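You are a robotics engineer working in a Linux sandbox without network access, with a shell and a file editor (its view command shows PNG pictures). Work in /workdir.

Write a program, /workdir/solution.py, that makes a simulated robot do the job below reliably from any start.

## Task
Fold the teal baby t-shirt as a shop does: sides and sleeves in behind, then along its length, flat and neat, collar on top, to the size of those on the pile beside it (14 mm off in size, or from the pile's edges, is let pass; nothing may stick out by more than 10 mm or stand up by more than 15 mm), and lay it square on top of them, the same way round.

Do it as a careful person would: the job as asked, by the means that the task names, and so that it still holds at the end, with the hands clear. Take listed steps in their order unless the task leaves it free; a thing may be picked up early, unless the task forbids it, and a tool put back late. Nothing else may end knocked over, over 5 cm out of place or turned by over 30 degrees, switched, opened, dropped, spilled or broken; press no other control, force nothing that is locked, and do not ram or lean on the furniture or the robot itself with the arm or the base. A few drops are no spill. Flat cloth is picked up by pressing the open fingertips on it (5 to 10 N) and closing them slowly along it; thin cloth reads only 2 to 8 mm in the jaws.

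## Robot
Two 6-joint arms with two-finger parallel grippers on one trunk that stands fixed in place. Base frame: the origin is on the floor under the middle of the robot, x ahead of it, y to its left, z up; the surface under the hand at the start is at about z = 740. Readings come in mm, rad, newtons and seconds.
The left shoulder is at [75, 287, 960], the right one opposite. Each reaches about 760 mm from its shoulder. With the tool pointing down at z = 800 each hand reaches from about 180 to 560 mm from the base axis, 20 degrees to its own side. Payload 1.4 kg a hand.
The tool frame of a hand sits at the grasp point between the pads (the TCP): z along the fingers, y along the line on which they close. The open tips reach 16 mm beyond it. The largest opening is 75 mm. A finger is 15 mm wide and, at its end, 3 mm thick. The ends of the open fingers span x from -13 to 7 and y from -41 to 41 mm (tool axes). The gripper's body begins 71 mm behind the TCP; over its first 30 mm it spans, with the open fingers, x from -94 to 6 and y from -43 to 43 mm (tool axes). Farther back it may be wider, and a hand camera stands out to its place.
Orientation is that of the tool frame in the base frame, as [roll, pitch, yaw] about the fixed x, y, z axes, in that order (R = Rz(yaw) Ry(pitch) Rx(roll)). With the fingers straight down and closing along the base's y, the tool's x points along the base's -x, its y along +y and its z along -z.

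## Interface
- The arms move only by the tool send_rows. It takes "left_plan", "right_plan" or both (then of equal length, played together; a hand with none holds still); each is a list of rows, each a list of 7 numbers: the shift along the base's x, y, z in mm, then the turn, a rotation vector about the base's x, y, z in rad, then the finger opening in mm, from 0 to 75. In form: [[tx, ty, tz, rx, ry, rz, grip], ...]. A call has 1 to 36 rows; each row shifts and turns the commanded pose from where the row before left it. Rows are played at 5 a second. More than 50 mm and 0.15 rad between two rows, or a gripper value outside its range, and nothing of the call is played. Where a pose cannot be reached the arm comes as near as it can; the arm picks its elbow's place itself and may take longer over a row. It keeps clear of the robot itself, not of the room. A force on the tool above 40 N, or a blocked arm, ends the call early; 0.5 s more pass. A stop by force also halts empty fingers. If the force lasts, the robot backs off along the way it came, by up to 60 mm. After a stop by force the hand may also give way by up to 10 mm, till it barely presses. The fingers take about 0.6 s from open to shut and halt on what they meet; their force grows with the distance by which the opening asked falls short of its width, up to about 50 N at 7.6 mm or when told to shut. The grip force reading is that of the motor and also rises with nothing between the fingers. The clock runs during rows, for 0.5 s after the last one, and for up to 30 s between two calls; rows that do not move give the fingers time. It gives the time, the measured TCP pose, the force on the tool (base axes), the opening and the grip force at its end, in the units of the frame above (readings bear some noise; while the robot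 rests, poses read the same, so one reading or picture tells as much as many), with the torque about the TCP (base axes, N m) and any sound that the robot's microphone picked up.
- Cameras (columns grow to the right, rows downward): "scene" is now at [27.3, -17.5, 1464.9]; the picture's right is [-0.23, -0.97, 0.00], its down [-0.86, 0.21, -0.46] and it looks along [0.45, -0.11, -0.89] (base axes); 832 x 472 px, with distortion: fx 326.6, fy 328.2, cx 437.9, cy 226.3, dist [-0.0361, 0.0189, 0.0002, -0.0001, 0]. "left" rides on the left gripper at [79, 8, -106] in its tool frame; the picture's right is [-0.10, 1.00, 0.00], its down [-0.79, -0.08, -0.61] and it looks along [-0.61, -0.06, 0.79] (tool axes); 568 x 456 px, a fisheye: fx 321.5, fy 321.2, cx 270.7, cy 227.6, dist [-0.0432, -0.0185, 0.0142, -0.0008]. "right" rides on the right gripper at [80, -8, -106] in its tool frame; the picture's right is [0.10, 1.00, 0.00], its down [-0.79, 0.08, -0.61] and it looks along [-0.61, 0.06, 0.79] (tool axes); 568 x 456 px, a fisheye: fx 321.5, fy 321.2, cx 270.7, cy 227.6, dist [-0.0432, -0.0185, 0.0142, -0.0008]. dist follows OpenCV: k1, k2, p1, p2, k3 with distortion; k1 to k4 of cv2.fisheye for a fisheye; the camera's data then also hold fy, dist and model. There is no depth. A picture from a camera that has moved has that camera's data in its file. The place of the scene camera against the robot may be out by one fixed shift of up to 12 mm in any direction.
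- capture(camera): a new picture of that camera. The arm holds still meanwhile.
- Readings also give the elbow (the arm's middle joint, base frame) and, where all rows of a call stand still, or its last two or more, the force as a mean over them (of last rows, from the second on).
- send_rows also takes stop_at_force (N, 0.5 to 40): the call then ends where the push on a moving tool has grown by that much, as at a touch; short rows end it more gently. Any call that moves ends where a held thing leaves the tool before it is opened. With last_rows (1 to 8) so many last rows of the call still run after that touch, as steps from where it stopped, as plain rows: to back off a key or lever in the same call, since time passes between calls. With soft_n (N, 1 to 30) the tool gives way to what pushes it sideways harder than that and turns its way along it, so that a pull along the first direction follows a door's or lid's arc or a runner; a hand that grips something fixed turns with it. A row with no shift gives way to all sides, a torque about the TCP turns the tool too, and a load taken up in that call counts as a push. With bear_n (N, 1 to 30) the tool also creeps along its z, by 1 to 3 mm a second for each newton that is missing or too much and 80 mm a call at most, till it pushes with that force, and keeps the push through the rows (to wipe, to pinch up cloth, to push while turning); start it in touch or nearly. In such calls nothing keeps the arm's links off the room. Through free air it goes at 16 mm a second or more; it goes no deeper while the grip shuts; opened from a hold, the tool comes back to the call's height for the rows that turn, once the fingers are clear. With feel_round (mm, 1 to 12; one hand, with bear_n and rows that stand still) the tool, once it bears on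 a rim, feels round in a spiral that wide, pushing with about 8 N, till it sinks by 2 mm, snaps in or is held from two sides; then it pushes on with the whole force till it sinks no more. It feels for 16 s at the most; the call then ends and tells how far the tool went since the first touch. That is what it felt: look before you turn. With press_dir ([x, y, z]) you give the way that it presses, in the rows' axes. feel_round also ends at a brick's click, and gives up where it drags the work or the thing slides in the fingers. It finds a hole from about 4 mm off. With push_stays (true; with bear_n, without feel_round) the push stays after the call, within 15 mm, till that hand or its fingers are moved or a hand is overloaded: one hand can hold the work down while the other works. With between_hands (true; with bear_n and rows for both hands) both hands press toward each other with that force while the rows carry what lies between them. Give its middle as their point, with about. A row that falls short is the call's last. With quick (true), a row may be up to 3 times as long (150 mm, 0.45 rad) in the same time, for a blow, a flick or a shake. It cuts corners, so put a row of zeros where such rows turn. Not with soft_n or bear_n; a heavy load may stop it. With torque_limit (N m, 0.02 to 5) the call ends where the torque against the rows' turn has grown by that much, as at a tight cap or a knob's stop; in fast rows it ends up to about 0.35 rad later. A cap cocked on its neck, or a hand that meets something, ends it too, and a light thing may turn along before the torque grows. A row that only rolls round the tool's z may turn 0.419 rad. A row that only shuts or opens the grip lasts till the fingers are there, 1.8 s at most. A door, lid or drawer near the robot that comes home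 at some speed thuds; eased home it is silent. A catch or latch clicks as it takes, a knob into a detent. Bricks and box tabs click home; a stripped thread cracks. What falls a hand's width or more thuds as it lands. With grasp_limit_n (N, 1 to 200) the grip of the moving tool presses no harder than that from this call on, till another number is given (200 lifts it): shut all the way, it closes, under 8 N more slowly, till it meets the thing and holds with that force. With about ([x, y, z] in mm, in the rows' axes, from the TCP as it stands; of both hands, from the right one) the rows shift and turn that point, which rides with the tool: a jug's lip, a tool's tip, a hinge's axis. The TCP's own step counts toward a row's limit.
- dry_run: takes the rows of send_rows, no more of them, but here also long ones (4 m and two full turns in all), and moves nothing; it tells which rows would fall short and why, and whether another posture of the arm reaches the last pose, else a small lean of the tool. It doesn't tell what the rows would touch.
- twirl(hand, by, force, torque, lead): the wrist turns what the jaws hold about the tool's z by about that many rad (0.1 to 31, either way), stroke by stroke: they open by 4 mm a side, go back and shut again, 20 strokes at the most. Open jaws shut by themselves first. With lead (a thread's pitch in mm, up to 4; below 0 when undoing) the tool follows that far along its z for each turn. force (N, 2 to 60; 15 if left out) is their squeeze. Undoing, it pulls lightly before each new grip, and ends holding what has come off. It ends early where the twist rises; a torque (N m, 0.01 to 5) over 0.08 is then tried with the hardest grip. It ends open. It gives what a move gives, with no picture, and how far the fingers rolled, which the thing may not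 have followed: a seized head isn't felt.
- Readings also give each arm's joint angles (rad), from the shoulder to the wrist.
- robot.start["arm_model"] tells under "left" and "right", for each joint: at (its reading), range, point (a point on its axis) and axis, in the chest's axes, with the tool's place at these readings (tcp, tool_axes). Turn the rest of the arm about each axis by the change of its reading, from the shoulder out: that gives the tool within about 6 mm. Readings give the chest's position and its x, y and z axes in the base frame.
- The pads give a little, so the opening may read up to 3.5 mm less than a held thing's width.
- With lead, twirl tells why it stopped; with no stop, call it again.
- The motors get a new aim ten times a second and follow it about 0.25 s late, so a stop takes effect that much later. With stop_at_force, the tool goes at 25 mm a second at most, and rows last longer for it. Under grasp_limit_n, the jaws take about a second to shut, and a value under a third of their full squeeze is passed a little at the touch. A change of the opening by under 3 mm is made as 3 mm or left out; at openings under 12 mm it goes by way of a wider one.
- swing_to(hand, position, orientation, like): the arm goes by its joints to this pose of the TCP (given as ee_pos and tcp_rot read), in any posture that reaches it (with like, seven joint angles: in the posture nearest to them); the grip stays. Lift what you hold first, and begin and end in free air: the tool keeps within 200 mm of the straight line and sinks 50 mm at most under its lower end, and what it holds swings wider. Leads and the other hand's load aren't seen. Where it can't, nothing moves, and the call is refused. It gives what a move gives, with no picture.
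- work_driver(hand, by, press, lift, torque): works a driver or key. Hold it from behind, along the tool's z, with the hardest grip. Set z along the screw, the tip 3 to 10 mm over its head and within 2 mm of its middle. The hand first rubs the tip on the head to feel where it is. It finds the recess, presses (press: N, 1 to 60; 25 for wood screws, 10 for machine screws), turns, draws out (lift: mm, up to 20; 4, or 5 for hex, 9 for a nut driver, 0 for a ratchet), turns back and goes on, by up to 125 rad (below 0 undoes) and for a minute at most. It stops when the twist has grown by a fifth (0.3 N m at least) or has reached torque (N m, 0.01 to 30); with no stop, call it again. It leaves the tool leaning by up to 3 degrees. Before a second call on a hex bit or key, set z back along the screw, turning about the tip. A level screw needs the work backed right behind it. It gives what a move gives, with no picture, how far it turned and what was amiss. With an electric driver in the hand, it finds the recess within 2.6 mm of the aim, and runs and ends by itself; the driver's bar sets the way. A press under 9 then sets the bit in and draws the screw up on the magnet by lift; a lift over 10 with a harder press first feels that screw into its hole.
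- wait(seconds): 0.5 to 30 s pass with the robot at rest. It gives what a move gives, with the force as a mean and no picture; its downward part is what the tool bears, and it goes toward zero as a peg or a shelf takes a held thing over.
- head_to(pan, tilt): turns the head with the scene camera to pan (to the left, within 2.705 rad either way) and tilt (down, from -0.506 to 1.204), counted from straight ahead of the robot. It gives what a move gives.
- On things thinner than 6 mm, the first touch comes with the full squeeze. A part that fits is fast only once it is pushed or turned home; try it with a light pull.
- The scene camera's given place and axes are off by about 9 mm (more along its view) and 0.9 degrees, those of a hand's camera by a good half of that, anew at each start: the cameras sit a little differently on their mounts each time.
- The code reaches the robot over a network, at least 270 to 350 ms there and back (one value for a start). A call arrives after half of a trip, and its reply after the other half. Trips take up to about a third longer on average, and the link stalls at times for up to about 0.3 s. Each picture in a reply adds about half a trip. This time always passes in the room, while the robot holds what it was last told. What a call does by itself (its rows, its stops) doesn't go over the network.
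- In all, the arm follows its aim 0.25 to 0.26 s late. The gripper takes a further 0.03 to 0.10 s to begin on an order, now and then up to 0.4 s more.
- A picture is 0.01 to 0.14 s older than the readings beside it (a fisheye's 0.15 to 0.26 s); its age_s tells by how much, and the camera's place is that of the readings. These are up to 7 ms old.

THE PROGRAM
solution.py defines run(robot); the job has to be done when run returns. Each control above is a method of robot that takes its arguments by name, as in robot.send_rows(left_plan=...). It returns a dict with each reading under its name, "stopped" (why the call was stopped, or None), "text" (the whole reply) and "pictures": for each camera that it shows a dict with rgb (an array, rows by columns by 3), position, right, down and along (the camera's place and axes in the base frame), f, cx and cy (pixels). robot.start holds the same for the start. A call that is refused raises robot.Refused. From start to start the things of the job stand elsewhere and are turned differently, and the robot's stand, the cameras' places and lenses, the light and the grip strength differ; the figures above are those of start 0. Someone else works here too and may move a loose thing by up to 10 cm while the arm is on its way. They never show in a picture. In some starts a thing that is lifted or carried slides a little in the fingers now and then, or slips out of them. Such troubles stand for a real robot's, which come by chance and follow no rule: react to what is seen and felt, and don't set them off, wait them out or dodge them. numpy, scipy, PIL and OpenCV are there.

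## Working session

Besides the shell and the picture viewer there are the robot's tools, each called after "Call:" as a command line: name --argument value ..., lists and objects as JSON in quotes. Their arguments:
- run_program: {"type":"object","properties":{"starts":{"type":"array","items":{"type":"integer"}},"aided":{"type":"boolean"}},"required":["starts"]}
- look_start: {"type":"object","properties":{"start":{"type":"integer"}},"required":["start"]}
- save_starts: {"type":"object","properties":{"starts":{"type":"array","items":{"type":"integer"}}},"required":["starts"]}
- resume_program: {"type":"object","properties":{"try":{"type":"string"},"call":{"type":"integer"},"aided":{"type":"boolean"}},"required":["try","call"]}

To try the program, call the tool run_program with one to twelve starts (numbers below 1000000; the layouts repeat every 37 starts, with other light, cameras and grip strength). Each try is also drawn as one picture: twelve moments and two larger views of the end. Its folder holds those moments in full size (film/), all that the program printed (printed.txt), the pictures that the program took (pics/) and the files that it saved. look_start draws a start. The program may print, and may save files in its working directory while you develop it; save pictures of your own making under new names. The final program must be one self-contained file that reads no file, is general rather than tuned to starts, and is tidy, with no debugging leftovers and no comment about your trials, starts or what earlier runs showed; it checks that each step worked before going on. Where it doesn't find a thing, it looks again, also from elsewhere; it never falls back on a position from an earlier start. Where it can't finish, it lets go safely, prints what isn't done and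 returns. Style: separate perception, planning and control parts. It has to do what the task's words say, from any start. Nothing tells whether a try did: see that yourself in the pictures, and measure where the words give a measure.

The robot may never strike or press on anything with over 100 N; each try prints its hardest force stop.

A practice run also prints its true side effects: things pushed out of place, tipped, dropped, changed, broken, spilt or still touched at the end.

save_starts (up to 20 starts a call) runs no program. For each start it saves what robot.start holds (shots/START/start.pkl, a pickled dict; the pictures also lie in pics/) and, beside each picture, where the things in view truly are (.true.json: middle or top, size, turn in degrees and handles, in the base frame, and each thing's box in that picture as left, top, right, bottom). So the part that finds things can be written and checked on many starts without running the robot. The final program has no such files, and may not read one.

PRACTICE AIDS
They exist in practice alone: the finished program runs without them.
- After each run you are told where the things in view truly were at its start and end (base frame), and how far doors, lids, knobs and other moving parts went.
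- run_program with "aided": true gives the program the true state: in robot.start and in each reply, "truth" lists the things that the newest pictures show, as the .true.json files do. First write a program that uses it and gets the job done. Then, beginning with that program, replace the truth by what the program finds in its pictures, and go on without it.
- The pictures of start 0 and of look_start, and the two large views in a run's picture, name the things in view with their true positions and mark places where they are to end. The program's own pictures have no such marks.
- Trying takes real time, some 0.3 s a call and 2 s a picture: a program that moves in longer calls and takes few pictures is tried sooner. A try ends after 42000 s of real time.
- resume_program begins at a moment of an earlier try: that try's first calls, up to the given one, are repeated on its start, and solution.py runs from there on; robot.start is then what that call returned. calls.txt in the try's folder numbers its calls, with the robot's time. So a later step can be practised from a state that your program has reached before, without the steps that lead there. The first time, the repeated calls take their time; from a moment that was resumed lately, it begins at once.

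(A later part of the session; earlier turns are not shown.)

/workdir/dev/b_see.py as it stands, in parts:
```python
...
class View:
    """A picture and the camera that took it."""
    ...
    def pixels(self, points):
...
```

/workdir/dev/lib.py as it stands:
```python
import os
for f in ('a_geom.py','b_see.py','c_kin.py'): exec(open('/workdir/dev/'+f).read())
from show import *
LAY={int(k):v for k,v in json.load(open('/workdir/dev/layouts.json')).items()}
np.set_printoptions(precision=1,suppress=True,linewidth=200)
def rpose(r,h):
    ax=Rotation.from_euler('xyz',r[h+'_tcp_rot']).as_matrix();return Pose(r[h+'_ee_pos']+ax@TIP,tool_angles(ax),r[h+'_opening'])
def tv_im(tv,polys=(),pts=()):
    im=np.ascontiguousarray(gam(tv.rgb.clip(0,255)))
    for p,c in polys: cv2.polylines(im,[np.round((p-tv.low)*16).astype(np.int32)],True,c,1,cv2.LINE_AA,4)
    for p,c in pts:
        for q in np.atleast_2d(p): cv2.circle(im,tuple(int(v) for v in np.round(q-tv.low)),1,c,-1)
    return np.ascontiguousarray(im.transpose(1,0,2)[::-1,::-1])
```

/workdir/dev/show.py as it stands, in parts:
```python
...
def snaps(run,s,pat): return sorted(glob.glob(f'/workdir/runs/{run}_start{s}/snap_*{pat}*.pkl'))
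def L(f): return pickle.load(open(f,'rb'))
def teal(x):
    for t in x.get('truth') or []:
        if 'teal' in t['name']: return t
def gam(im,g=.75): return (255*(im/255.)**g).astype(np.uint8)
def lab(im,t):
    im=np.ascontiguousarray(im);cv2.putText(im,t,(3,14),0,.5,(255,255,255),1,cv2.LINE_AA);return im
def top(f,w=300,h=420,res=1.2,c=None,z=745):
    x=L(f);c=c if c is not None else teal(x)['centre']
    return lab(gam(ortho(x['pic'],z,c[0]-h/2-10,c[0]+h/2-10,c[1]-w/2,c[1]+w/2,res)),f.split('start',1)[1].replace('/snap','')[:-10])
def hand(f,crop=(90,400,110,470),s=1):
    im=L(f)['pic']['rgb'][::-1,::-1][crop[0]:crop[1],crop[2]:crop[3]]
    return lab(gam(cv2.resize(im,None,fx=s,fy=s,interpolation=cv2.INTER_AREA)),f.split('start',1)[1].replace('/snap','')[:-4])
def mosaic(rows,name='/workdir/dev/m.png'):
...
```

```bash
cd /workdir/runs; for s in 12 14 23 11; do echo "== $s"; grep -vE '^ t[0-9]|^   *\[|offset|TRUE pile' 012_start$s/log.txt | cut -c1-260; done; ls 012_start12
```

```text
== 12
{'cuff': (252, 184), 'corner': (26, 117), 'crease': (76, 81), 'end': (15, 14), 'arch': 0.42, 'sweep': 22, 'style': ((0, 0.1, 9), (0, 0.1, 9)), 'hin': 15, 'foot': 19, 'hems': (7, 1, 7), 'hem': 344, 'tilt': 36, 'deep': 26, 'pack': (2, 0.1, 7), 'more': 12}
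   TRUE start {'centre': [466, 46, 742], 'top_z': 749, 'own_corners': [[294, -102, 742], [274, 167, 745], [537, 261, 743], [569, -156, 743]], 'lies_open': 1, 'neck': [626, 58, 742]}
   align left [7.9 0.1] turn 4.8 share 100 scale 96 z 1.0
shift [7.9 0.1 4.1] F [286.1  31.5] 4.8 edges [ 675 -201] pile [344.9 363.8] 23.3
slide [0. 0. 0.] {'0/0': 31, '0/25': 38, '10/0': 42, '10/25': 40}
side left spare 7.6 [array([24.,  0.,  0.]), array([-18.,  21.,   5.]), array([24., 12.,  0.]), array([-22.,  11.,  25.])]
   align left [-2.1  0.6] turn 5.3 share 90 scale 96 z 1.0
   align right [-1.2 11. ] turn 3.3 share 96 scale 104 z 1.0
   align left [-2.   0.9] turn 5.1 share 87 scale 96 z 1.4
   align right [-4.5  6.4] turn 3.3 share 97 scale 101 z 8.9
PINCH left 0 True 2.1 yaw 24 lean 0 open 26.0
PINCH right 0 True 1.9 yaw 24 lean 12 open 29.0
   TRUE pinched {'centre': [462, 53, 742], 'top_z': 756, 'own_corners': [[290, -95, 742], [285, 155, 749], [538, 257, 743], [565, -149, 743]], 'lies_open': 1, 'neck': [622, 65, 742]}
pinched [-5.7 -0. ] [344.3   4.8] 100
held [1.9, 1.9]
   TRUE held {'centre': [464, 27, 745], 'top_z': 768, 'own_corners': [[291, -95, 742], [294, 70, 760], [567, 28, 760], [565, -149, 743]], 'lies_open': 0.79, 'neck': [621, 66, 742]}
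   TRUE folded {'centre': [464, 28, 744], 'top_z': 760, 'own_corners': [[290, -95, 742], [288, 62, 752], [554, 20, 760], [565, -149, 743]], 'lies_open': 0.8, 'neck': [621, 66, 742]}
drift [-4.9  7.6] [345.1   7.2] widths [[71.0, 72.0, 72.0, 75.0, 77.0], [135.0, 134.0, 134.0, 212.0, 133.0]]
side right spare 6.8 [array([-11.,  27.,   0.]), array([30., 33., -7.]), array([-28.,  24.,   0.]), array([ 42.,  27., -16.])]
   align right [-9.2 -0.5] turn 6.4 share 82 scale 101 z 7.2
   align left [ -4.9 -10. ] turn 3.2 share 100 scale 97 z -0.2
   align right [-5.9 -0.8] turn 5.6 share 81 scale 98 z 4.0
   align left [-9.5 -9.1] turn 3.6 share 100 scale 104 z 5.2
PINCH right 0 True 1.7 yaw -11 lean 27 open 27.0
PINCH left 0 True 1.9 yaw -28 lean 24 open 34.0
   TRUE pinched {'centre': [461, 14, 744], 'top_z': 759, 'own_corners': [[306, -88, 744], [284, 43, 752], [550, 8, 759], [565, -150, 749]], 'lies_open': 0.78, 'neck': [617, 56, 742]}
pinched [ -5.2 -16.7] [344.7  -8.1] 100
held [1.7, 1.9]
   TRUE held {'centre': [458, 39, 747], 'top_z': 776, 'own_corners': [[300, -10, 757], [284, 44, 752], [549, 19, 758], [544, 61, 762]], 'lies_open': 0.53, 'neck': [616, 55, 742]}
   TRUE folded {'centre': [458, 39, 747], 'top_z': 771, 'own_corners': [[293, -9, 751], [284, 44, 752], [550, 18, 757], [536, 88, 763]], 'lies_open': 0.54, 'neck': [616, 55, 742]}
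drift [ -5.2 -18. ] [344.7  -9.2] widths [[71.0, 73.0, 74.0, 76.0, 77.0], [77.0, 77.0, 76.0, 75.0, 74.0]]
hem spare 13.7 [array([-83.,  30.,   0.]), array([97., 30.,  0.])]
   align left [-10.1   1. ] turn 1.7 share 100 scale 101 z 4.8
   align right [ 1.  12.1] turn 4.0 share 94 scale 101 z 3.2
   align left [-10.1  -2.4] turn 1.9 share 100 scale 101 z 1.9
   align right [ 2.2 11.6] turn 4.6 share 95 scale 99 z 3.6
PINCH left 0 True 0.0 yaw -83 lean 30 open 24.0
PINCH right 0 True 2.9 yaw 97 lean 30 open 24.0
PINCH left 1 True 2.7 yaw -83 lean 30 open 24.0
   TRUE drawn {'centre': [387, 43, 772], 'top_z': 880, 'own_corners': [[270, -2, 875], [254, 47, 869], [471, 25, 757], [452, 95, 763]], 'lies_open': 0.45, 'neck': [536, 67, 742]}
drawn 13.9 [-81.6   4.8] 3.2 [2.7, 2.9]
length spare 7.9 [array([-80.,  30., -15.]), array([99., 31., -4.])]
   TRUE hemheld {'centre': [452, 56, 754], 'top_z': 782, 'own_corners': [[530, 50, 779], [516, 103, 767], [475, 24, 754], [457, 99, 748]], 'lies_open': 0.26, 'neck': [536, 67, 742]}
   TRUE packet {'centre': [452, 56, 752], 'top_z': 776, 'own_corners': [[547, 54, 743], [524, 102, 747], [474, 24, 755], [457, 100, 749]], 'lies_open': 0.28, 'neck': [536, 67, 742]}
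packet [464.4  56.3] 14.6 [176.  158.2]
lay spare 7.7 [-75.   0.   0.] [113.   0. -10.] [113.   2. -17.]
   align left [6.6 4.7] turn 1.3 share 97 scale 96 z 3.0
lay spare 8.0 [-75.   0.   0.] [113.  -1. -17.] [113.   0. -24.]
   align left [-7.3 -2.4] turn 1.9 share 89 scale 96 z 3.0
   align left [-6.9 -2.3] turn 1.8 share 89 scale 96 z 0.6
PINCH left 0 True 5.9 yaw -75 lean 0 open 32.0
   TRUE hang {'centre': [475, 53, 856], 'top_z': 948, 'own_corners': [[496, 5, 771], [495, 81, 770], [464, 20, 829], [478, 88, 826]], 'lies_open': 0.12, 'neck': [480, 45, 774]}
   TRUE laid {'centre': [357, 373, 799], 'top_z': 826, 'own_corners': [[406, 435, 782], [396, 303, 786], [432, 401, 781], [410, 366, 787]], 'lies_open': 0.24, 'neck': [429, 381, 791]}
   TRUE end {'centre': [359, 373, 799], 'top_z': 826, 'own_corners': [[406, 435, 782], [397, 303, 786], [432, 402, 780], [411, 367, 786]], 'lies_open': 0.24, 'neck': [431, 383, 790]}
packet [361.7 371.7] 33.5 [182.1 159.5]
RESULT [18.3  0.2] 10.5 [182.1 159.5]
== 14
{'cuff': (244, 180), 'corner': (26, 117), 'crease': (76, 81), 'end': (15, 14), 'arch': 0.42, 'sweep': 14, 'style': ((7, 1, 7), (0, 0.1, 9)), 'hin': 15, 'foot': 19, 'hems': (7, 1, 7), 'hem': 344, 'tilt': 36, 'deep': 32, 'pack': (2, 0.1, 7), 'more': 12}
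   TRUE start {'centre': [460, -58, 742], 'top_z': 749, 'own_corners': [[295, -214, 742], [263, 54, 745], [521, 160, 743], [572, -255, 743]], 'lies_open': 1, 'neck': [619, -38, 742]}
   align left [14.6  1.6] turn 0.2 share 100 scale 97 z 1.0
shift [14.6  1.6  8.4] F [275.4 -86. ] 6.6 edges [ 711 -312] pile [466.5 316.4] 10.5
slide [ 0. 25.  0.] {'0/0': 31, '0/25': 29, '35/0': 35, '35/25': 38}
   TRUE slid {'centre': [459, -40, 742], 'top_z': 748, 'own_corners': [[299, -199, 742], [260, 67, 743], [518, 179, 742], [571, -236, 743]], 'lies_open': 1, 'neck': [617, -19, 742]}
slid [ 0.4 15.2] 0.7 80.8
side left spare 7.4 [array([26., -4., -7.]), array([-17.,  29.,   0.]), array([31.,  1.,  0.]), array([-27.,   6.,  23.])]
   align left [-0.2  5.4] turn 0.6 share 98 scale 98 z 1.0
   align right [-6.1 23.9] turn -1.8 share 100 scale 100 z 1.0
   align left [1.  5.6] turn 0.6 share 100 scale 97 z -0.6
   align right [-5.7 23.2] turn -2.6 share 99 scale 99 z 4.4
PINCH left 0 True 5.3 yaw 26 lean -4 open 24.0
PINCH right 0 True 1.9 yaw 31 lean 1 open 30.0
   TRUE pinched {'centre': [456, -35, 742], 'top_z': 756, 'own_corners': [[296, -195, 742], [273, 55, 748], [514, 178, 746], [574, -229, 743]], 'lies_open': 1, 'neck': [615, -11, 742]}
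pinched [-6.4 -4. ] [343.6   1. ] 94
held [2.3, 1.7]
   TRUE held {'centre': [456, -62, 744], 'top_z': 770, 'own_corners': [[298, -202, 742], [278, -23, 753], [548, -54, 762], [576, -226, 742]], 'lies_open': 0.8, 'neck': [609, -7, 742]}
   TRUE folded {'centre': [456, -61, 744], 'top_z': 760, 'own_corners': [[298, -203, 742], [280, -40, 752], [542, -62, 758], [577, -225, 742]], 'lies_open': 0.8, 'neck': [609, -6, 742]}
drift [-3. -0.] [346.9  10.7] widths [[73.0, 74.0, 73.0, 74.0, 75.0], [135.0, 134.0, 133.0, 211.0, 129.0]]
side right spare 7.7 [array([-9., 10.,  7.]), array([35., 16., -4.]), array([-24.,  22.,   0.]), array([ 51., -12., -28.])]
   route spare 2 AA 17/18
   align right [12.1 11.3] turn -1.4 share 100 scale 100 z 3.4
   align left [  5.6 -14.9] turn 1.8 share 100 scale 103 z 0.0
   align right [12.9 11. ] turn -1.7 share 100 scale 99 z 1.7
   align left [-3.2 -5.9] turn 2.1 share 100 scale 99 z 10.0
PINCH right 0 True 2.1 yaw -9 lean 10 open 24.0
PINCH left 0 True 1.9 yaw -24 lean 22 open 35.0
   TRUE pinched {'centre': [455, -72, 744], 'top_z': 759, 'own_corners': [[306, -187, 742], [279, -45, 752], [541, -78, 755], [576, -222, 744]], 'lies_open': 0.78, 'neck': [608, -23, 742]}
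pinched [-3.5 -1.9] [346.3 -15.4] 100
held [2.1, 1.5]
   TRUE held {'centre': [448, -52, 747], 'top_z': 781, 'own_corners': [[292, -116, 752], [276, -39, 752], [538, -79, 755], [544, -32, 758]], 'lies_open': 0.56, 'neck': [605, -30, 742]}
   route spare 3 HH 1/16
   TRUE folded {'centre': [448, -52, 747], 'top_z': 764, 'own_corners': [[284, -111, 759], [277, -39, 752], [538, -80, 753], [536, -16, 760]], 'lies_open': 0.57, 'neck': [605, -30, 742]}
drift [-1.5  4.2] [348.4  -4.9] widths [[73.0, 74.0, 73.0, 75.0, 75.0], [86.0, 87.0, 84.0, 83.0, 87.0]]
hem spare 19.5 [array([-83.,  30.,   0.]), array([97., 30.,  0.])]
   align left [ -3.2 -10.6] turn 0.1 share 91 scale 98 z 8.5
   align right [ 5.5 27.6] turn -6.8 share 28 scale 97 z 1.8
   align left [ -3.1 -10.8] turn -0.7 share 92 scale 101 z 6.5
   align right [27.4 20.9] turn -3.0 share 31 scale 96 z 6.6
PINCH left 0 True 2.5 yaw -83 lean 30 open 24.0
PINCH right 0 True 3.4 yaw 97 lean 30 open 23.0
   TRUE drawn {'centre': [383, -60, 773], 'top_z': 884, 'own_corners': [[275, -127, 884], [242, -46, 866], [467, -83, 753], [458, -18, 760]], 'lies_open': 0.49, 'neck': [529, -26, 742]}
drawn 15.1 [-79.  -11.1] 3.8 [2.5, 3.4]
length spare 7.9 [array([-80.,  30., -15.]), array([100.,  31.,  -0.])]
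   TRUE hemheld {'centre': [450, -50, 753], 'top_z': 786, 'own_corners': [[538, -81, 786], [505, -6, 775], [469, -83, 749], [459, -17, 749]], 'lies_open': 0.28, 'neck': [529, -26, 742]}
   TRUE packet {'centre': [451, -49, 752], 'top_z': 778, 'own_corners': [[559, -74, 747], [526, -6, 745], [468, -83, 750], [459, -16, 749]], 'lies_open': 0.28, 'neck': [529, -26, 742]}
packet [461.4 -53.7] 13.5 [182.4 167. ]
lay spare 17.3 [-77.   6.   0.] [100.   6. -12.] [100.   6. -36.]
   align left [1.4 5. ] turn -0.9 share 90 scale 101 z 8.1
lay spare 17.2 [-77.   6.   0.] [100.   6. -14.] [100.   6. -36.]
   route spare 3 lReach 27/28
   align left [  2.7 -11. ] turn 1.4 share 97 scale 96 z 8.1
   align left [  3.1 -13.2] turn 1.6 share 97 scale 96 z 6.7
PINCH left 0 True 3.2 yaw -77 lean 6 open 38.0
   TRUE hang {'centre': [484, -56, 848], 'top_z': 943, 'own_corners': [[515, -115, 767], [523, -30, 760], [478, -80, 828], [501, -28, 822]], 'lies_open': 0.13, 'neck': [509, -57, 770]}
   route spare 2 lReach 28/29
   TRUE laid {'centre': [477, 321, 801], 'top_z': 847, 'own_corners': [[512, 361, 782], [544, 264, 782], [506, 353, 808], [520, 294, 796]], 'lies_open': 0.23, 'neck': [553, 319, 782]}
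   TRUE end {'centre': [478, 322, 801], 'top_z': 845, 'own_corners': [[512, 361, 782], [544, 264, 782], [508, 354, 807], [522, 295, 796]], 'lies_open': 0.24, 'neck': [554, 319, 782]}
packet [482.5 331.7] -9.5 [180.  168.8]
RESULT [18.6 12.2] -20.0 [180.  168.8]
== 23
{'cuff': (257, 187), 'corner': (26, 117), 'crease': (76, 81), 'end': (15, 14), 'arch': 0.42, 'sweep': 22, 'style': ((4, 0.1, 9), (0, 0.1, 9)), 'hin': 15, 'foot': 19, 'hems': (0, 1, 7), 'hem': 344, 'tilt': 36, 'deep': 32, 'pack': (2, 0.1, 7), 'more': 12}
   TRUE start {'centre': [533, 48, 742], 'top_z': 749, 'own_corners': [[340, -72, 742], [362, 197, 745], [637, 249, 743], [603, -168, 743]], 'lies_open': 1, 'neck': [693, 35, 742]}
   align left [-13.5 -17.9] turn 2.0 share 100 scale 99 z 1.0
shift [-13.5 -17.9  22.2] F [348.2  63.1] -4.5 edges [ 791 -184] pile [433.8 409.6] -10.5
slide [0. 0. 0.] {'0/0': 33, '0/25': 44, '35/0': 51, '35/25': 52}
side left spare 8.3 [array([13., 19., -4.]), array([-36.,  33.,  10.]), array([25., 29.,  0.]), array([-47., -10.,  16.])]
   align left [-0.   0.6] turn -0.6 share 83 scale 96 z 1.0
   align right [0.4 2.9] turn -1.5 share 100 scale 98 z 1.0
   align left [-0.3  3.5] turn 2.7 share 80 scale 97 z -1.6
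   align right [-5.1 -1.2] turn -1.1 share 100 scale 97 z 5.6
PINCH left 0 True 2.0 yaw 13 lean 19 open 26.0
PINCH right 0 True 2.2 yaw 25 lean 29 open 33.0
   TRUE pinched {'centre': [533, 63, 743], 'top_z': 756, 'own_corners': [[342, -55, 742], [377, 185, 746], [644, 241, 742], [605, -150, 742]], 'lies_open': 1, 'neck': [691, 53, 742]}
pinched [-5.7  8.1] [344.2  16.5] 94
held [1.9, 2.2]
   TRUE held {'centre': [529, 32, 745], 'top_z': 782, 'own_corners': [[342, -59, 742], [370, 93, 752], [622, 18, 753], [605, -150, 742]], 'lies_open': 0.76, 'neck': [691, 53, 742]}
   TRUE folded {'centre': [528, 32, 745], 'top_z': 766, 'own_corners': [[341, -61, 742], [367, 90, 756], [603, -9, 762], [605, -150, 742]], 'lies_open': 0.76, 'neck': [691, 54, 742]}
drift [-5.5 11.6] [344.5  17.8] widths [[62.0, 64.0, 64.0, 63.0, 61.0], [136.0, 134.0, 134.0, 211.0, 131.0]]
side right spare 5.5 [array([-24.,  19.,   4.]), array([19., 46., -6.]), array([-30.,  16.,   0.]), array([ 23.,  13., -23.])]
   align right [-0.1 -1.5] turn 1.0 share 85 scale 101 z 3.6
   align left [6.9 2.7] turn -0.5 share 100 scale 97 z -2.2
   align right [ 0.4 -2.7] turn -0.6 share 92 scale 100 z 0.8
   align left [3.9 2.9] turn -0.4 share 100 scale 101 z 1.7
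PINCH right 0 True 1.9 yaw -24 lean 19 open 25.0
PINCH left 0 True 0.0 yaw -30 lean 16 open 31.0
PINCH left 1 True 1.6 yaw -30 lean 16 open 31.0
   TRUE pinched {'centre': [523, 18, 745], 'top_z': 765, 'own_corners': [[349, -57, 742], [359, 66, 755], [598, -21, 761], [611, -144, 741]], 'lies_open': 0.73, 'neck': [684, 45, 742]}
pinched [ -5.8 -19.6] [344.1  -8.3] 97
held [1.8, 1.0]
   TRUE held {'centre': [525, 43, 748], 'top_z': 780, 'own_corners': [[362, 11, 766], [359, 67, 755], [599, 1, 760], [627, 79, 767]], 'lies_open': 0.49, 'neck': [684, 45, 742]}
   TRUE folded {'centre': [525, 43, 748], 'top_z': 768, 'own_corners': [[354, 23, 757], [359, 67, 755], [598, -2, 760], [620, 89, 761]], 'lies_open': 0.5, 'neck': [684, 45, 742]}
drift [ -3.7 -21.7] [346.1  -8.6] widths [[62.0, 64.0, 65.0, 64.0, 61.0], [72.0, 72.0, 72.0, 73.0, 76.0]]
hem spare 26.1 [array([-92.,  30.,   0.]), array([88., 30.,  0.])]
   align left [-1.9 -2.5] turn 1.5 share 98 scale 98 z 0.7
   align right [ 0.4 10.3] turn 0.0 share 100 scale 98 z 0.1
   align left [-3.  -4.3] turn 1.2 share 95 scale 102 z -1.7
   align right [0.1 2.7] turn 0.3 share 98 scale 100 z 4.8
PINCH left 0 True 0.0 yaw -92 lean 30 open 26.0
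PINCH right 0 True 2.8 yaw 88 lean 30 open 21.0
PINCH left 1 True 0.0 yaw -92 lean 30 open 26.0
PINCH left 2 True 1.9 yaw -92 lean 30 open 26.0
   TRUE drawn {'centre': [385, 57, 771], 'top_z': 878, 'own_corners': [[246, 29, 848], [255, 76, 870], [452, 16, 760], [470, 108, 760]], 'lies_open': 0.41, 'neck': [536, 67, 742]}
drawn 80.5 [-150.   -11.1] -0.0 [1.9, 0.0]
length spare 7.8 [array([-92.,  30., -11.]), array([86., 34., 10.])]
   TRUE hemheld {'centre': [438, 55, 757], 'top_z': 800, 'own_corners': [[378, 32, 765], [514, 61, 770], [453, 16, 758], [471, 106, 760]], 'lies_open': 0.26, 'neck': [536, 67, 742]}
   TRUE packet {'centre': [436, 54, 756], 'top_z': 796, 'own_corners': [[374, 31, 762], [508, 61, 747], [452, 15, 758], [471, 107, 760]], 'lies_open': 0.27, 'neck': [536, 67, 742]}
packet [446.  56.] 0.0 [181. 145.]
lay spare 16.8 [-90.   0.   0.] [ 80.   0. -11.] [ 80.   0. -36.]
   align left [  4.4 -11.6] turn -0.1 share 97 scale 97 z -0.6
lay spare 16.8 [-90.   0.   0.] [ 80.   0. -12.] [ 80.   0. -36.]
   align left [ 1.8 -1.6] turn 0.7 share 75 scale 96 z -0.6
   align left [ 1.3 -0.8] turn 0.2 share 75 scale 96 z 1.2
PINCH left 0 True 4.8 yaw -90 lean 0 open 35.0
   TRUE hang {'centre': [467, 36, 868], 'top_z': 971, 'own_corners': [[478, 17, 873], [498, 38, 788], [459, -1, 840], [479, 85, 812]], 'lies_open': 0.13, 'neck': [478, 40, 763]}
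   route spare 2 lReach 26/27
   TRUE laid {'centre': [440, 406, 793], 'top_z': 820, 'own_corners': [[466, 477, 786], [482, 360, 782], [535, 398, 782], [486, 368, 786]], 'lies_open': 0.31, 'neck': [537, 386, 789]}
   TRUE end {'centre': [443, 406, 793], 'top_z': 815, 'own_corners': [[467, 483, 783], [483, 360, 782], [537, 399, 776], [487, 368, 785]], 'lies_open': 0.33, 'neck': [540, 387, 781]}
packet [437.3 405.6] -14.8 [202.  178.4]
RESULT [ 4.5 -3.1] -4.9 [202.  178.4]
== 11
{'cuff': (244, 180), 'corner': (26, 117), 'crease': (76, 81), 'end': (15, 14), 'arch': 0.42, 'sweep': 22, 'style': ((0, 0.1, 9), (0, 0.1, 9)), 'hin': 15, 'foot': 19, 'hems': (0, 0.1, 9), 'hem': 344, 'tilt': 36, 'deep': 40, 'pack': (2, 0.1, 7), 'more': 12}
   TRUE start {'centre': [364, -22, 742], 'top_z': 749, 'own_corners': [[175, -148, 742], [188, 121, 745], [461, 182, 743], [441, -235, 743]], 'lies_open': 1, 'neck': [524, -30, 742]}
   align left [14.  20.1] turn -2.8 share 100 scale 100 z 1.0
shift [14.  20.1  5.4] F [179.4 -12.6] -3.5 edges [ 614 -274] pile [308.  359.6] -14.9
slide [46.8 25.   0. ] {'62/0': 60, '62/25': 56, '46/0': 66, '46/25': 55}
   TRUE slid {'centre': [411, -2, 742], 'top_z': 749, 'own_corners': [[222, -127, 742], [236, 141, 743], [507, 202, 742], [486, -215, 742]], 'lies_open': 1, 'neck': [571, -10, 742]}
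slid [47.4 19. ] -0.0 83.8
side left spare 5.6 [array([17., -0.,  0.]), array([-27.,  15.,   2.]), array([10., -3.,  0.]), array([-39.,  -7.,  25.])]
   align left [-9.   4.8] turn 0.8 share 87 scale 102 z 1.0
   align right [-1.3 -1.3] turn -2.0 share 100 scale 103 z 1.0
   align left [-9.2  4.7] turn 0.5 share 86 scale 102 z 1.2
   align right [-2.7 -2.8] turn -2.3 share 100 scale 101 z 6.3
PINCH left 0 True 1.9 yaw 17 lean 0 open 26.0
PINCH right 0 True 1.5 yaw 10 lean -3 open 28.0
   TRUE pinched {'centre': [407, 6, 742], 'top_z': 754, 'own_corners': [[219, -120, 742], [244, 138, 745], [496, 202, 749], [486, -206, 743]], 'lies_open': 1, 'neck': [566, 0, 742]}
pinched [-7.9 -3. ] [341.9   8. ] 99
held [1.7, 1.5]
   TRUE held {'centre': [405, -20, 745], 'top_z': 775, 'own_corners': [[219, -120, 742], [244, 48, 760], [491, -33, 764], [486, -206, 743]], 'lies_open': 0.79, 'neck': [566, 1, 742]}
   TRUE folded {'centre': [404, -21, 744], 'top_z': 762, 'own_corners': [[219, -120, 742], [234, 34, 755], [479, -51, 761], [486, -206, 743]], 'lies_open': 0.79, 'neck': [566, 1, 742]}
drift [-3.5 10.1] [346.5   9.6] widths [[71.0, 71.0, 70.0, 69.0, 67.0], [135.0, 135.0, 135.0, 212.0, 130.0]]
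side right spare 0.6 [array([-6., 13.,  0.]), array([19., 14., -8.]), array([-35.,  -3.,   0.]), array([ 32.,  -6., -22.])]
   align right [-1.9  1.7] turn 3.2 share 75 scale 104 z 4.6
   align left [ 7.6 -2.1] turn -1.8 share 100 scale 99 z -0.1
   align right [-1.2  0.2] turn 0.3 share 80 scale 104 z -0.0
   align left [ 5.7 -1.8] turn -1.3 share 100 scale 102 z 6.7
PINCH right 0 True 1.7 yaw -6 lean 13 open 30.0
PINCH left 0 True 0.0 yaw -35 lean -3 open 34.0
PINCH left 1 True 1.9 yaw -35 lean -3 open 34.0
   TRUE pinched {'centre': [398, -33, 744], 'top_z': 760, 'own_corners': [[232, -109, 748], [225, 21, 755], [473, -64, 758], [476, -203, 750]], 'lies_open': 0.77, 'neck': [559, -12, 742]}
pinched [-10.1 -15.3] [339.9 -11.1] 100
   route spare -16 HH 0/19
held [1.5, 1.9]
   TRUE held {'centre': [400, -10, 748], 'top_z': 779, 'own_corners': [[245, -39, 761], [225, 21, 755], [472, -57, 757], [493, 10, 767]], 'lies_open': 0.53, 'neck': [558, -12, 742]}
   TRUE folded {'centre': [400, -11, 747], 'top_z': 771, 'own_corners': [[238, -23, 756], [225, 21, 755], [472, -61, 755], [495, 13, 765]], 'lies_open': 0.54, 'neck': [558, -13, 742]}
drift [ -6.3 -13.8] [343.7 -12.4] widths [[71.0, 72.0, 71.0, 70.0, 67.0], [73.0, 76.0, 78.0, 83.0, 87.0]]
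hem spare 2.8 [array([-94.,  30.,   0.]), array([89., 29.,  0.])]
   align left [-0.6  2.7] turn -2.1 share 97 scale 102 z 5.1
   align right [-5.6 -5.6] turn -2.1 share 100 scale 99 z -0.9
   align left [-0.8 -5.1] turn -1.5 share 98 scale 96 z 0.6
   align right [-6.4 -5.1] turn -2.8 share 100 scale 98 z -0.4
PINCH left 0 True 2.7 yaw -94 lean 30 open 27.0
PINCH right 0 True 0.0 yaw 89 lean 29 open 22.0
PINCH right 1 True 2.1 yaw 89 lean 29 open 22.0
PINCH right 2 True 1.7 yaw 89 lean 29 open 22.0
   TRUE drawn {'centre': [378, -14, 772], 'top_z': 879, 'own_corners': [[245, -28, 863], [244, 5, 872], [444, -62, 755], [464, 15, 763]], 'lies_open': 0.46, 'neck': [528, -9, 742]}
drawn -23.6 [-35.6 -12.6] 3.8 [2.7, 1.7]
length spare 10.4 [array([-90.,  31., -11.]), array([90., 31., 14.])]
   TRUE hemheld {'centre': [435, -15, 753], 'top_z': 785, 'own_corners': [[502, -31, 771], [512, -2, 770], [443, -62, 753], [467, 17, 753]], 'lies_open': 0.29, 'neck': [527, -9, 742]}
   TRUE packet {'centre': [435, -16, 752], 'top_z': 783, 'own_corners': [[506, -33, 746], [512, -7, 745], [443, -62, 753], [466, 17, 754]], 'lies_open': 0.29, 'neck': [527, -9, 742]}
packet [443.  -19.2] -2.3 [176.1 154.6]
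lay spare 7.7 [-92.   0.   0.] [ 75.   0. -10.] [ 75.  -1. -26.]
   align left [-7.3 -2.7] turn -2.5 share 95 scale 100 z 0.7
lay spare 7.7 [-92.   0.   0.] [ 75.   0. -10.] [ 75.  -2. -21.]
   align left [  0.4 -12.3] turn -1.4 share 89 scale 100 z 0.7
   align left [  0.8 -11.9] turn -0.8 share 89 scale 101 z 2.2
PINCH left 0 True 7.2 yaw -92 lean 0 open 46.0
   TRUE hang {'centre': [459, -41, 848], 'top_z': 950, 'own_corners': [[460, -103, 815], [477, -7, 741], [454, -75, 832], [488, -19, 804]], 'lies_open': 0.13, 'neck': [485, -61, 759]}
   TRUE laid {'centre': [326, 347, 790], 'top_z': 818, 'own_corners': [[367, 409, 788], [367, 276, 752], [409, 260, 741], [349, 313, 788]], 'lies_open': 0.3, 'neck': [397, 340, 767]}
   TRUE end {'centre': [327, 348, 790], 'top_z': 820, 'own_corners': [[368, 410, 788], [366, 277, 752], [410, 260, 741], [350, 313, 788]], 'lies_open': 0.31, 'neck': [398, 340, 766]}
packet [326.9 327.9] 1.9 [175.4 202. ]
RESULT [ 26.6 -25.7] 17.0 [175.4 202. ]
calls.txt
film
film.png
log.txt
pics
printed.txt
snap_01_start_scene.pkl
snap_02_first_left.pkl
snap_03_hover_left.pkl
snap_04_hover_right.pkl
snap_05_shut_left.pkl
snap_06_shut_right.pkl
snap_07_pinched_scene.pkl
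snap_08_held_scene.pkl
snap_09_over_left.pkl
snap_10_over_right.pkl
snap_11_folded_scene.pkl
snap_12_hover_right.pkl
snap_13_hover_left.pkl
snap_14_shut_right.pkl
snap_15_shut_left.pkl
snap_16_pinched_scene.pkl
snap_17_held_scene.pkl
snap_18_over_right.pkl
snap_19_over_left.pkl
snap_20_folded_scene.pkl
snap_21_hover_left.pkl
snap_22_hover_right.pkl
snap_23_shut_left.pkl
snap_24_shut_right.pkl
snap_25_shut_left.pkl
snap_26_drawn_scene.pkl
snap_27_hemheld_scene.pkl
snap_28_over_left.pkl
snap_29_over_right.pkl
snap_30_packet_scene.pkl
snap_31_pile_left.pkl
snap_32_hover_left.pkl
snap_33_shut_left.pkl
snap_34_hang_scene.pkl
snap_35_hang_left.pkl
snap_36_above_right.pkl
snap_37_laid_right.pkl
snap_38_laid_scene.pkl
snap_39_over_left.pkl
snap_40_end_right.pkl
snap_41_end_scene.pkl
snap_42_top_left.pkl
solution.py
```

```bash
cd /workdir/dev; cat > t.py <<'E'
from lib import *
rows=[]
for s in (12,14,23,11):
    fs=[f for f in snaps('012',s,'scene') if any(t in f for t in ('folded','packet','_end'))]
    rows.append([top(f,280,400 if 'folded' in f else 400,1.0) for f in fs])
mosaic(rows)
E
python3 t.py
```

```text
(no output)
```

View /workdir/dev/m.png

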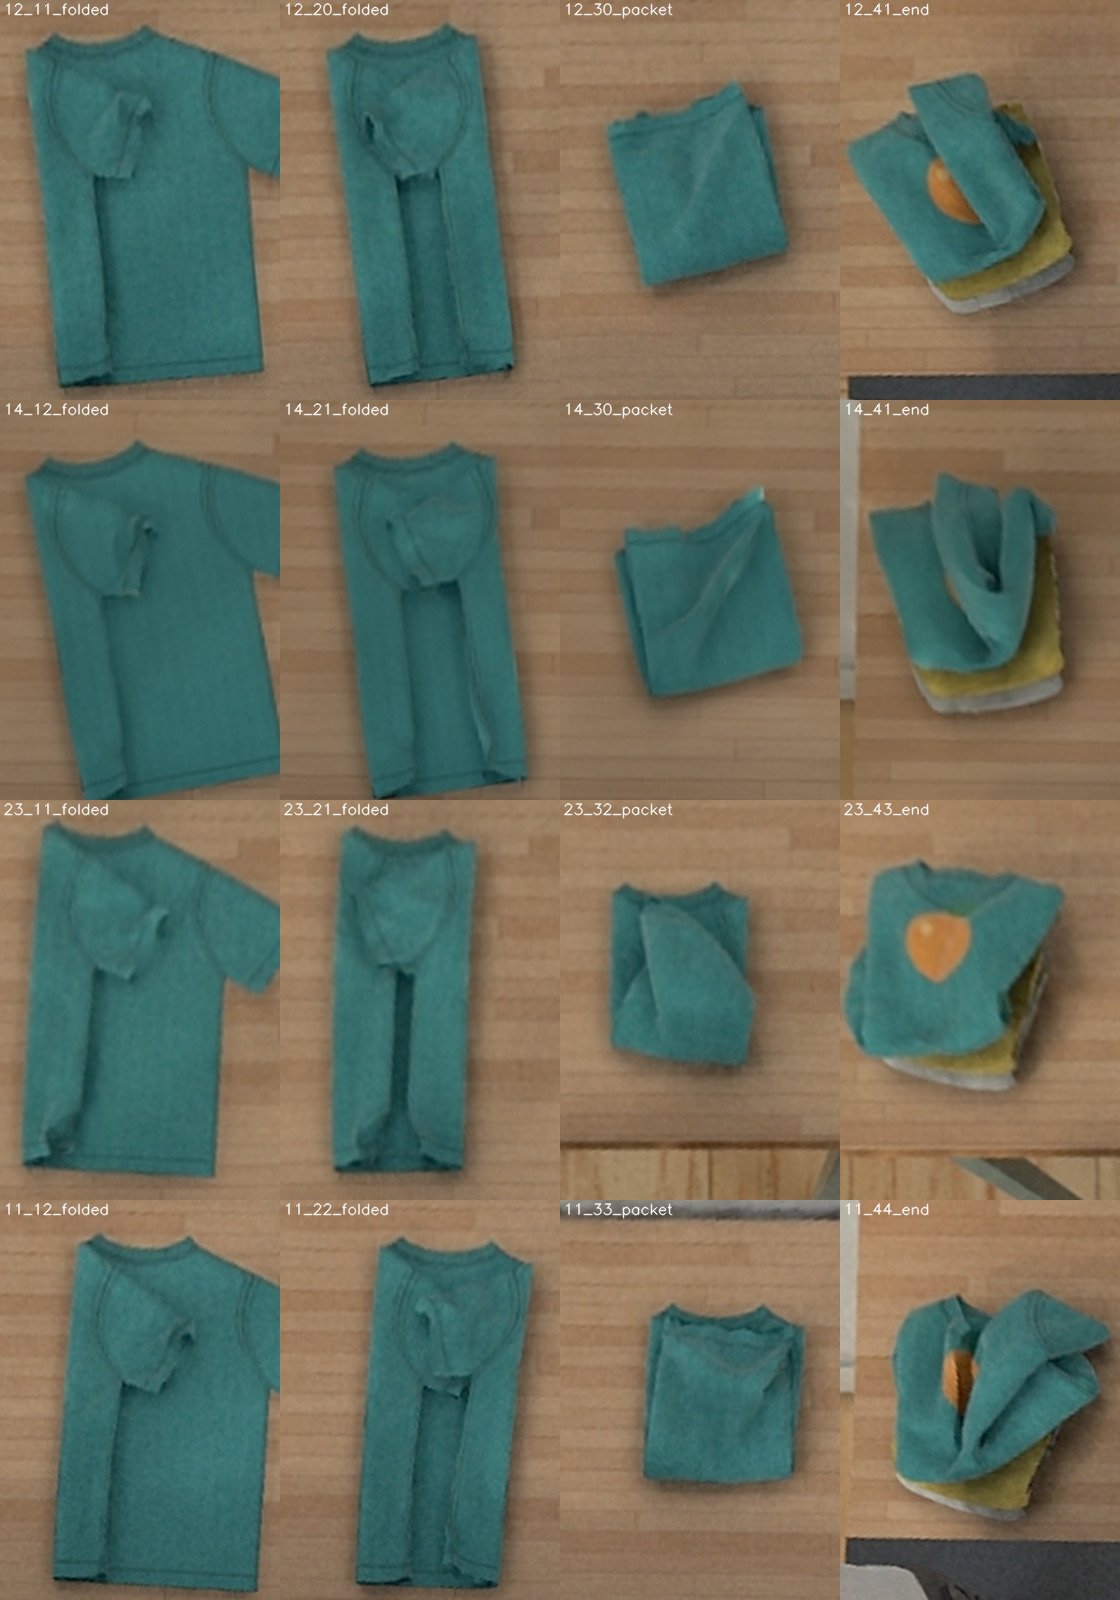

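```bash
cd /workdir/dev; cat > t.py <<'E'
from lib import *
rows=[]
for s in (12,14,23,11):
    r=[]
    f=snaps('012',s,'hang_scene')[0];x=L(f);t=teal(x)
    px=View(x['pic']).pixels(np.array(t['centre'],float)).astype(int)
    im=x['pic']['rgb'][max(px[1]-75,0):px[1]+75,px[0]-75:px[0]+75]
    r.append(lab(gam(cv2.resize(im,(300,300),interpolation=cv2.INTER_CUBIC)),str(s)+' hang'))
    for p in ('above_right','laid_right','end_right'):
        r.append(hand(snaps('012',s,p)[0],(60,400,80,480),.88))
    rows.append(r)
mosaic(rows)
E
python3 t.py
```

```text
(no output)
```

View /workdir/dev/m.png

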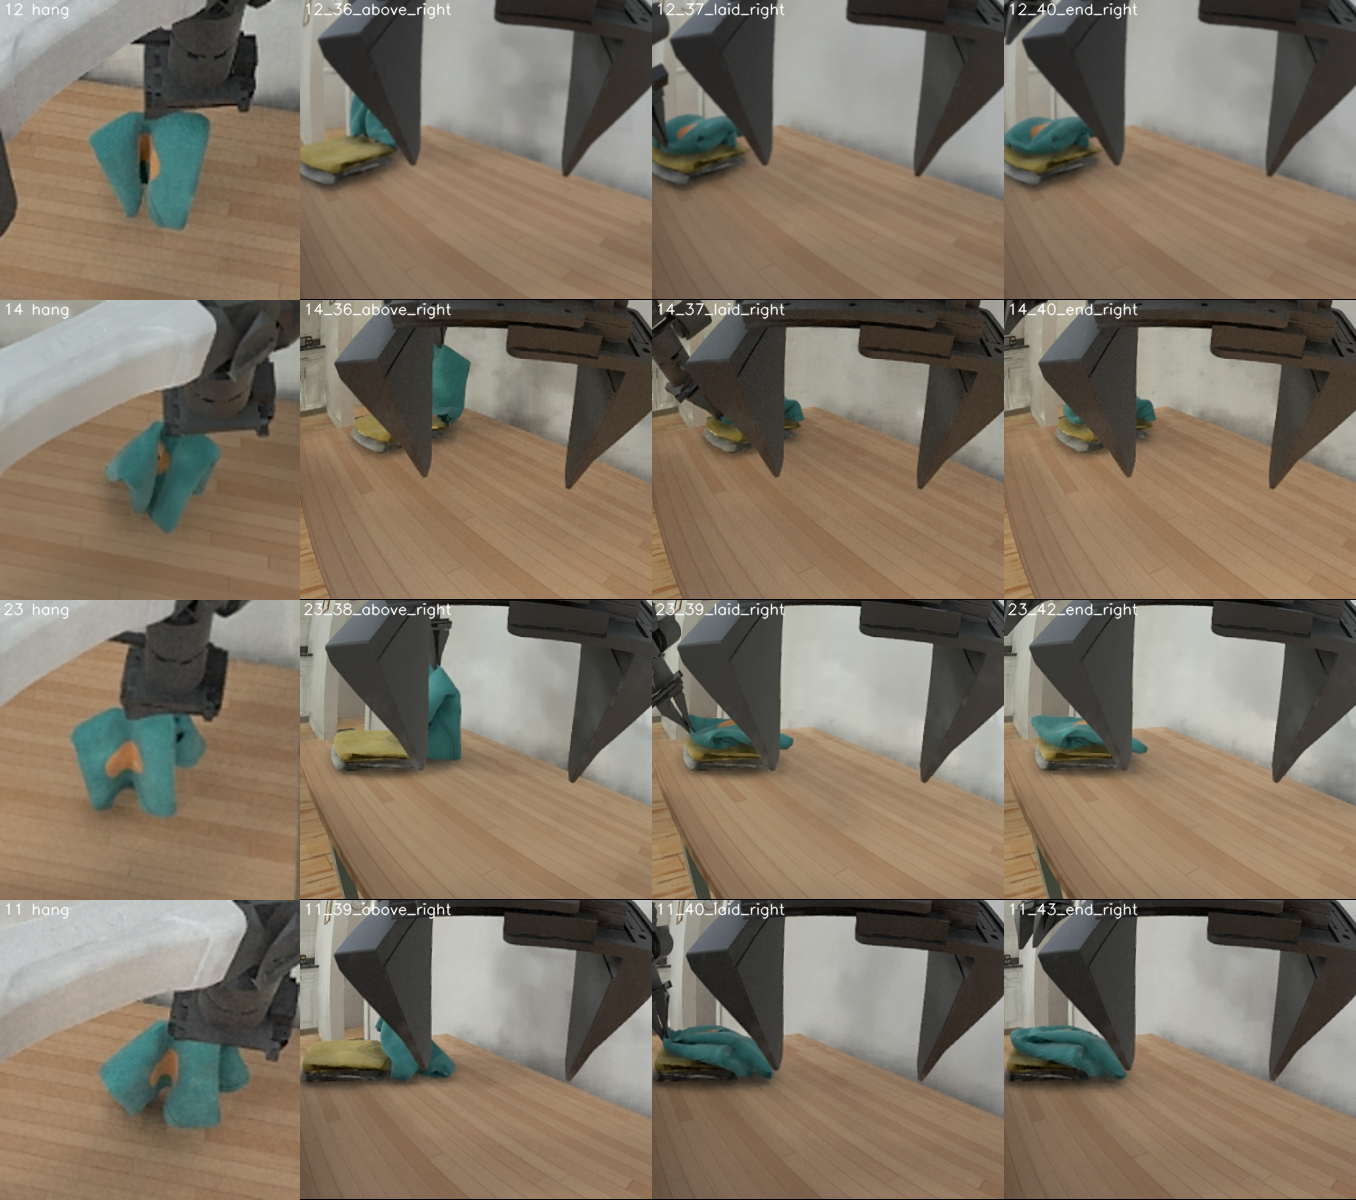

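```bash
cd /workdir/runs; ls -d 00* | tr '\n' ' '; echo; for d in $(ls -d 00* 010* 011*); do n=$(ls $d | grep -c 'end_scene'); [ $n -gt 0 ] && echo -n "$d "; done; echo; grep -h RESULT 00*/log.txt | head -30
```

```text
004_start0 005_start28 005_start36 006_start0 006_start14 006_start15 006_start33 007_start0 007_start12 007_start13 007_start14 007_start15 007_start24 007_start25 007_start36 008_start0 008_start1 008_start11 008_start12 008_start13 008_start14 008_start17 008_start2 008_start24 008_start3 008_start30 008_start7 009_start0 009_start1 009_start11 009_start12 009_start14 009_start2 009_start23 009_start24 009_start3 009_start30 009_start6 009_start9 
008_start0 008_start12 008_start24 008_start3 008_start30 009_start9 011_start0 011_start12 011_start23 011_start24 011_start3 011_start30 011_start6 011_start9 
RESULT [6.9 4.8] -3.1 [158.5 168.6]
RESULT [ 9. -3.] -12.5 [167.  196.8]
RESULT [-63.5 -67.8] -22.5 [167.5 299.2]
RESULT [-12.  -99.2] -10.0 [139.4 287.2]
RESULT [-33.5  10.3] -7.4 [222.  161.2]
RESULT [-32.2  35.8] 26.7 [169.5 314.7]
```

```bash
cd /workdir/dev; ls ../runs/008_start0 | tr '\n' ' '; cat > t.py <<'E'
from lib import *
rows=[]
for run,s in (('008',0),('008',12),('008',24),('008',3),('008',30)):
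    r=[]
    for p in ('packet_scene','hang_scene','_end_scene'):
        fs=snaps(run,s,p)
        if not fs: continue
        f=fs[0];x=L(f);t=teal(x)
        px=View(x['pic']).pixels(np.array(t['centre'],float)).astype(int)
        im=x['pic']['rgb'][max(px[1]-75,0):px[1]+75,px[0]-75:px[0]+75]
        r.append(lab(gam(cv2.resize(im,(270,270),interpolation=cv2.INTER_CUBIC)),str(s)+p+' %d'%t['top_z']))
    fs=snaps(run,s,'top_left')
    if fs: r.append(hand(fs[0],(0,456,0,568),.59))
    rows.append(r)
mosaic(rows)
E
python3 t.py; grep -h "^{" ../runs/008_start{0,12,24,3,30}/log.txt
```

```text
calls.txt film.png log.txt printed.txt snap_01_start_scene.pkl snap_02_hover_left.pkl snap_03_press_left.pkl snap_04_shut_left.pkl snap_05_hover_right.pkl snap_06_press_right.pkl snap_07_shut_right.pkl snap_08_held_scene.pkl snap_09_over_right.pkl snap_10_folded_scene.pkl snap_11_held_scene.pkl snap_12_over_left.pkl snap_13_folded_scene.pkl snap_14_hover_left.pkl snap_15_hover_right.pkl snap_16_press_left.pkl snap_17_press_right.pkl snap_18_shut_left.pkl snap_19_shut_right.pkl snap_20_drawn_scene.pkl snap_21_hemheld_scene.pkl snap_22_over_left.pkl snap_23_over_right.pkl snap_24_packet_scene.pkl snap_25_hover_left.pkl snap_26_hover_left.pkl snap_27_press_left.pkl snap_28_shut_left.pkl snap_29_hang_scene.pkl snap_30_hang_left.pkl snap_31_above_scene.pkl snap_32_above_right.pkl snap_33_half_right.pkl snap_34_laid_right.pkl snap_35_over_left.pkl snap_36_end_right.pkl snap_37_end_scene.pkl solution.py {'cu': 228, 'hemv': 68, 'shv': 83, 'hin': 17, 'hem': 344, 'hold': 'side', 'deep': 26, 'keep': 1, 'tilt': 25}
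{'cu': 228, 'hemv': 72, 'shv': 82, 'hin': 17, 'hem': 344, 'hold': 'side', 'deep': 26, 'keep': 1, 'tilt': 25}
{'cu': 228, 'hemv': 72, 'shv': 82, 'hin': 17, 'hem': 344, 'hold': 'end', 'deep': 26, 'keep': 0, 'tilt': 25}
{'cu': 228, 'hemv': 68, 'shv': 83, 'hin': 17, 'hem': 344, 'hold': 'end', 'deep': 26, 'keep': 0, 'tilt': 25}
{'cu': 228, 'hemv': 64, 'shv': 85, 'hin': 17, 'hem': 344, 'hold': 'side', 'deep': 26, 'keep': 1, 'tilt': 25}
```

View /workdir/dev/m.png

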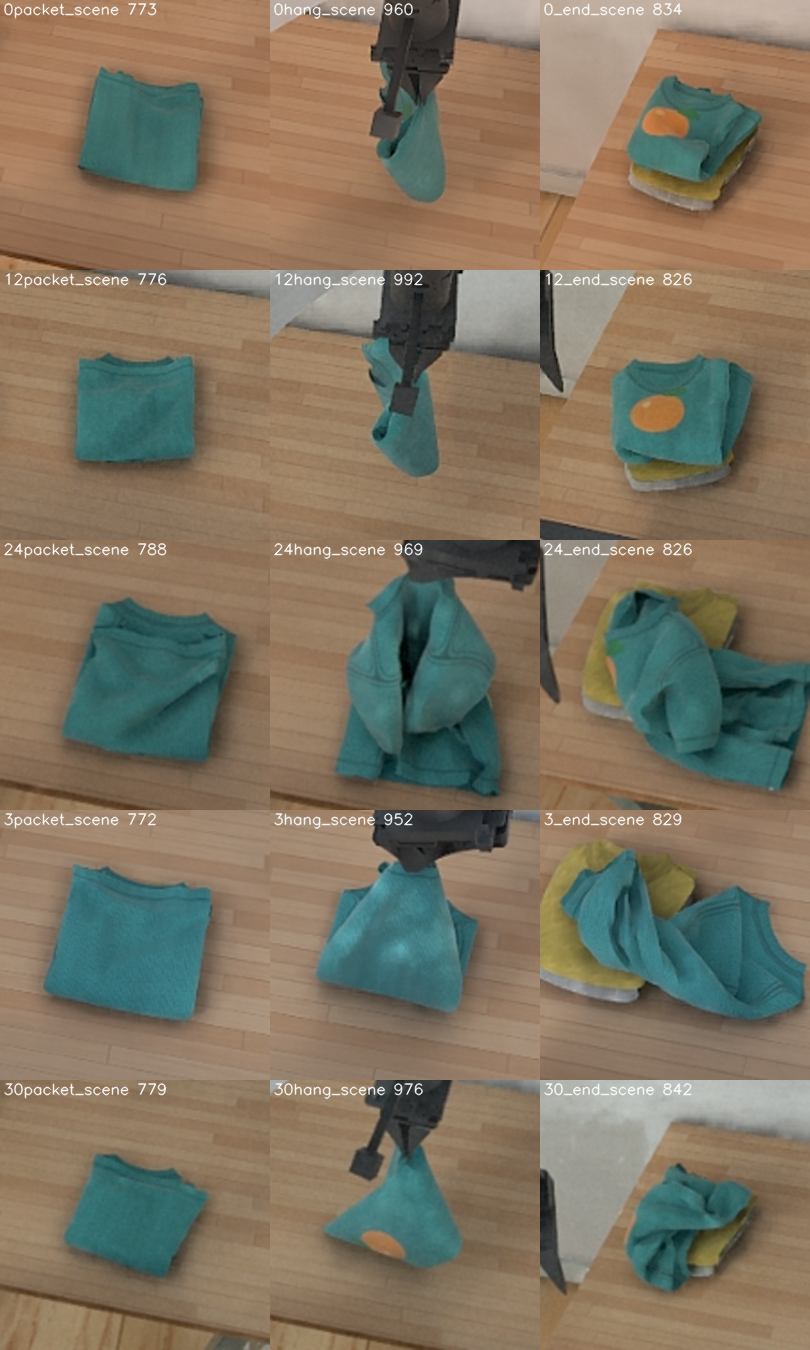

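```bash
cd /workdir/runs; for d in 006_* 007_* 009_start9 011_*; do echo -n "$d: "; ls $d | grep snap | tail -9 | sed 's/snap_[0-9]*_//; s/.pkl//' | tr '\n' ' '; echo; done | cut -c1-220; grep -h RESULT 011*/log.txt 009*/log.txt
```

```text
006_start0: 
006_start14: 
006_start15: 
006_start33: 
007_start0: hover_left hover_right press_left press_right shut_left shut_right over_left over_right folded_scene 
007_start12: start_scene hover_right press_right shut_right over_right folded_scene 
007_start13: press_left shut_left over_left folded_scene hover_left press_left shut_left over_left folded_scene 
007_start14: press_left shut_left over_left folded_scene hover_left press_left shut_left over_left folded_scene 
007_start15: press_left shut_left over_left folded_scene hover_left press_left shut_left over_left folded_scene 
007_start24: press_left shut_left over_left folded_scene hover_left press_left shut_left over_left folded_scene 
007_start25: hover_left hover_right press_left press_right shut_left shut_right over_left over_right folded_scene 
007_start36: start_scene 
009_start9: hang_scene hang_left above_right laid_right laid_scene over_left end_right end_scene top_left 
011_start0: hang_scene hang_left above_right laid_right laid_scene over_left end_right end_scene top_left 
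011_start1: press_right shut_right held_scene held2_scene over_right folded_scene slid_scene hover_left hover_right 
011_start11: shut_right shut_left shut_right drawn_scene hemheld_scene over_left over_right packet_scene hover_left 
011_start12: hang_scene hang_left above_right laid_right laid_scene over_left end_right end_scene top_left 
011_start14: folded_scene hover_right press_right shut_right held_scene over_right folded_scene hover_left hover_right 
011_start2: over_right folded_scene slid_scene hover_left hover_right press_left press_right shut_left shut_right 
011_start23: hang_scene hang_left above_right laid_right laid_scene over_left end_right end_scene top_left 
011_start24: hang_scene hang_left above_right laid_right laid_scene over_left end_right end_scene top_left 
011_start3: hang_scene hang_left above_right laid_right laid_scene over_left end_right end_scene top_left 
011_start30: hang_scene hang_left above_right laid_right laid_scene over_left end_right end_scene top_left 
011_start6: hang_scene hang_left above_right laid_right laid_scene over_left end_right end_scene top_left 
011_start9: hang_scene hang_left above_right laid_right laid_scene over_left end_right end_scene top_left 
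RESULT [43.1 -7.8] 42.3 [149.8 206.4]
RESULT [24.2 -2.3] -34.8 [180.6 167.8]
RESULT [19.5 -6.5] 5.4 [181.  163.9]
RESULT [29.4 -0.7] -1.2 [198.4 171.5]
RESULT [22.6 -0. ] -2.3 [189.3 163.3]
RESULT [ 20.4 -60.2] -20.5 [231.1 225.2]
RESULT [20.9  1.2] 11.9 [170.7 190.5]
RESULT [21.  -6.6] -1.3 [184.9 187.4]
RESULT [-32.2  35.8] 26.7 [169.5 314.7]
```

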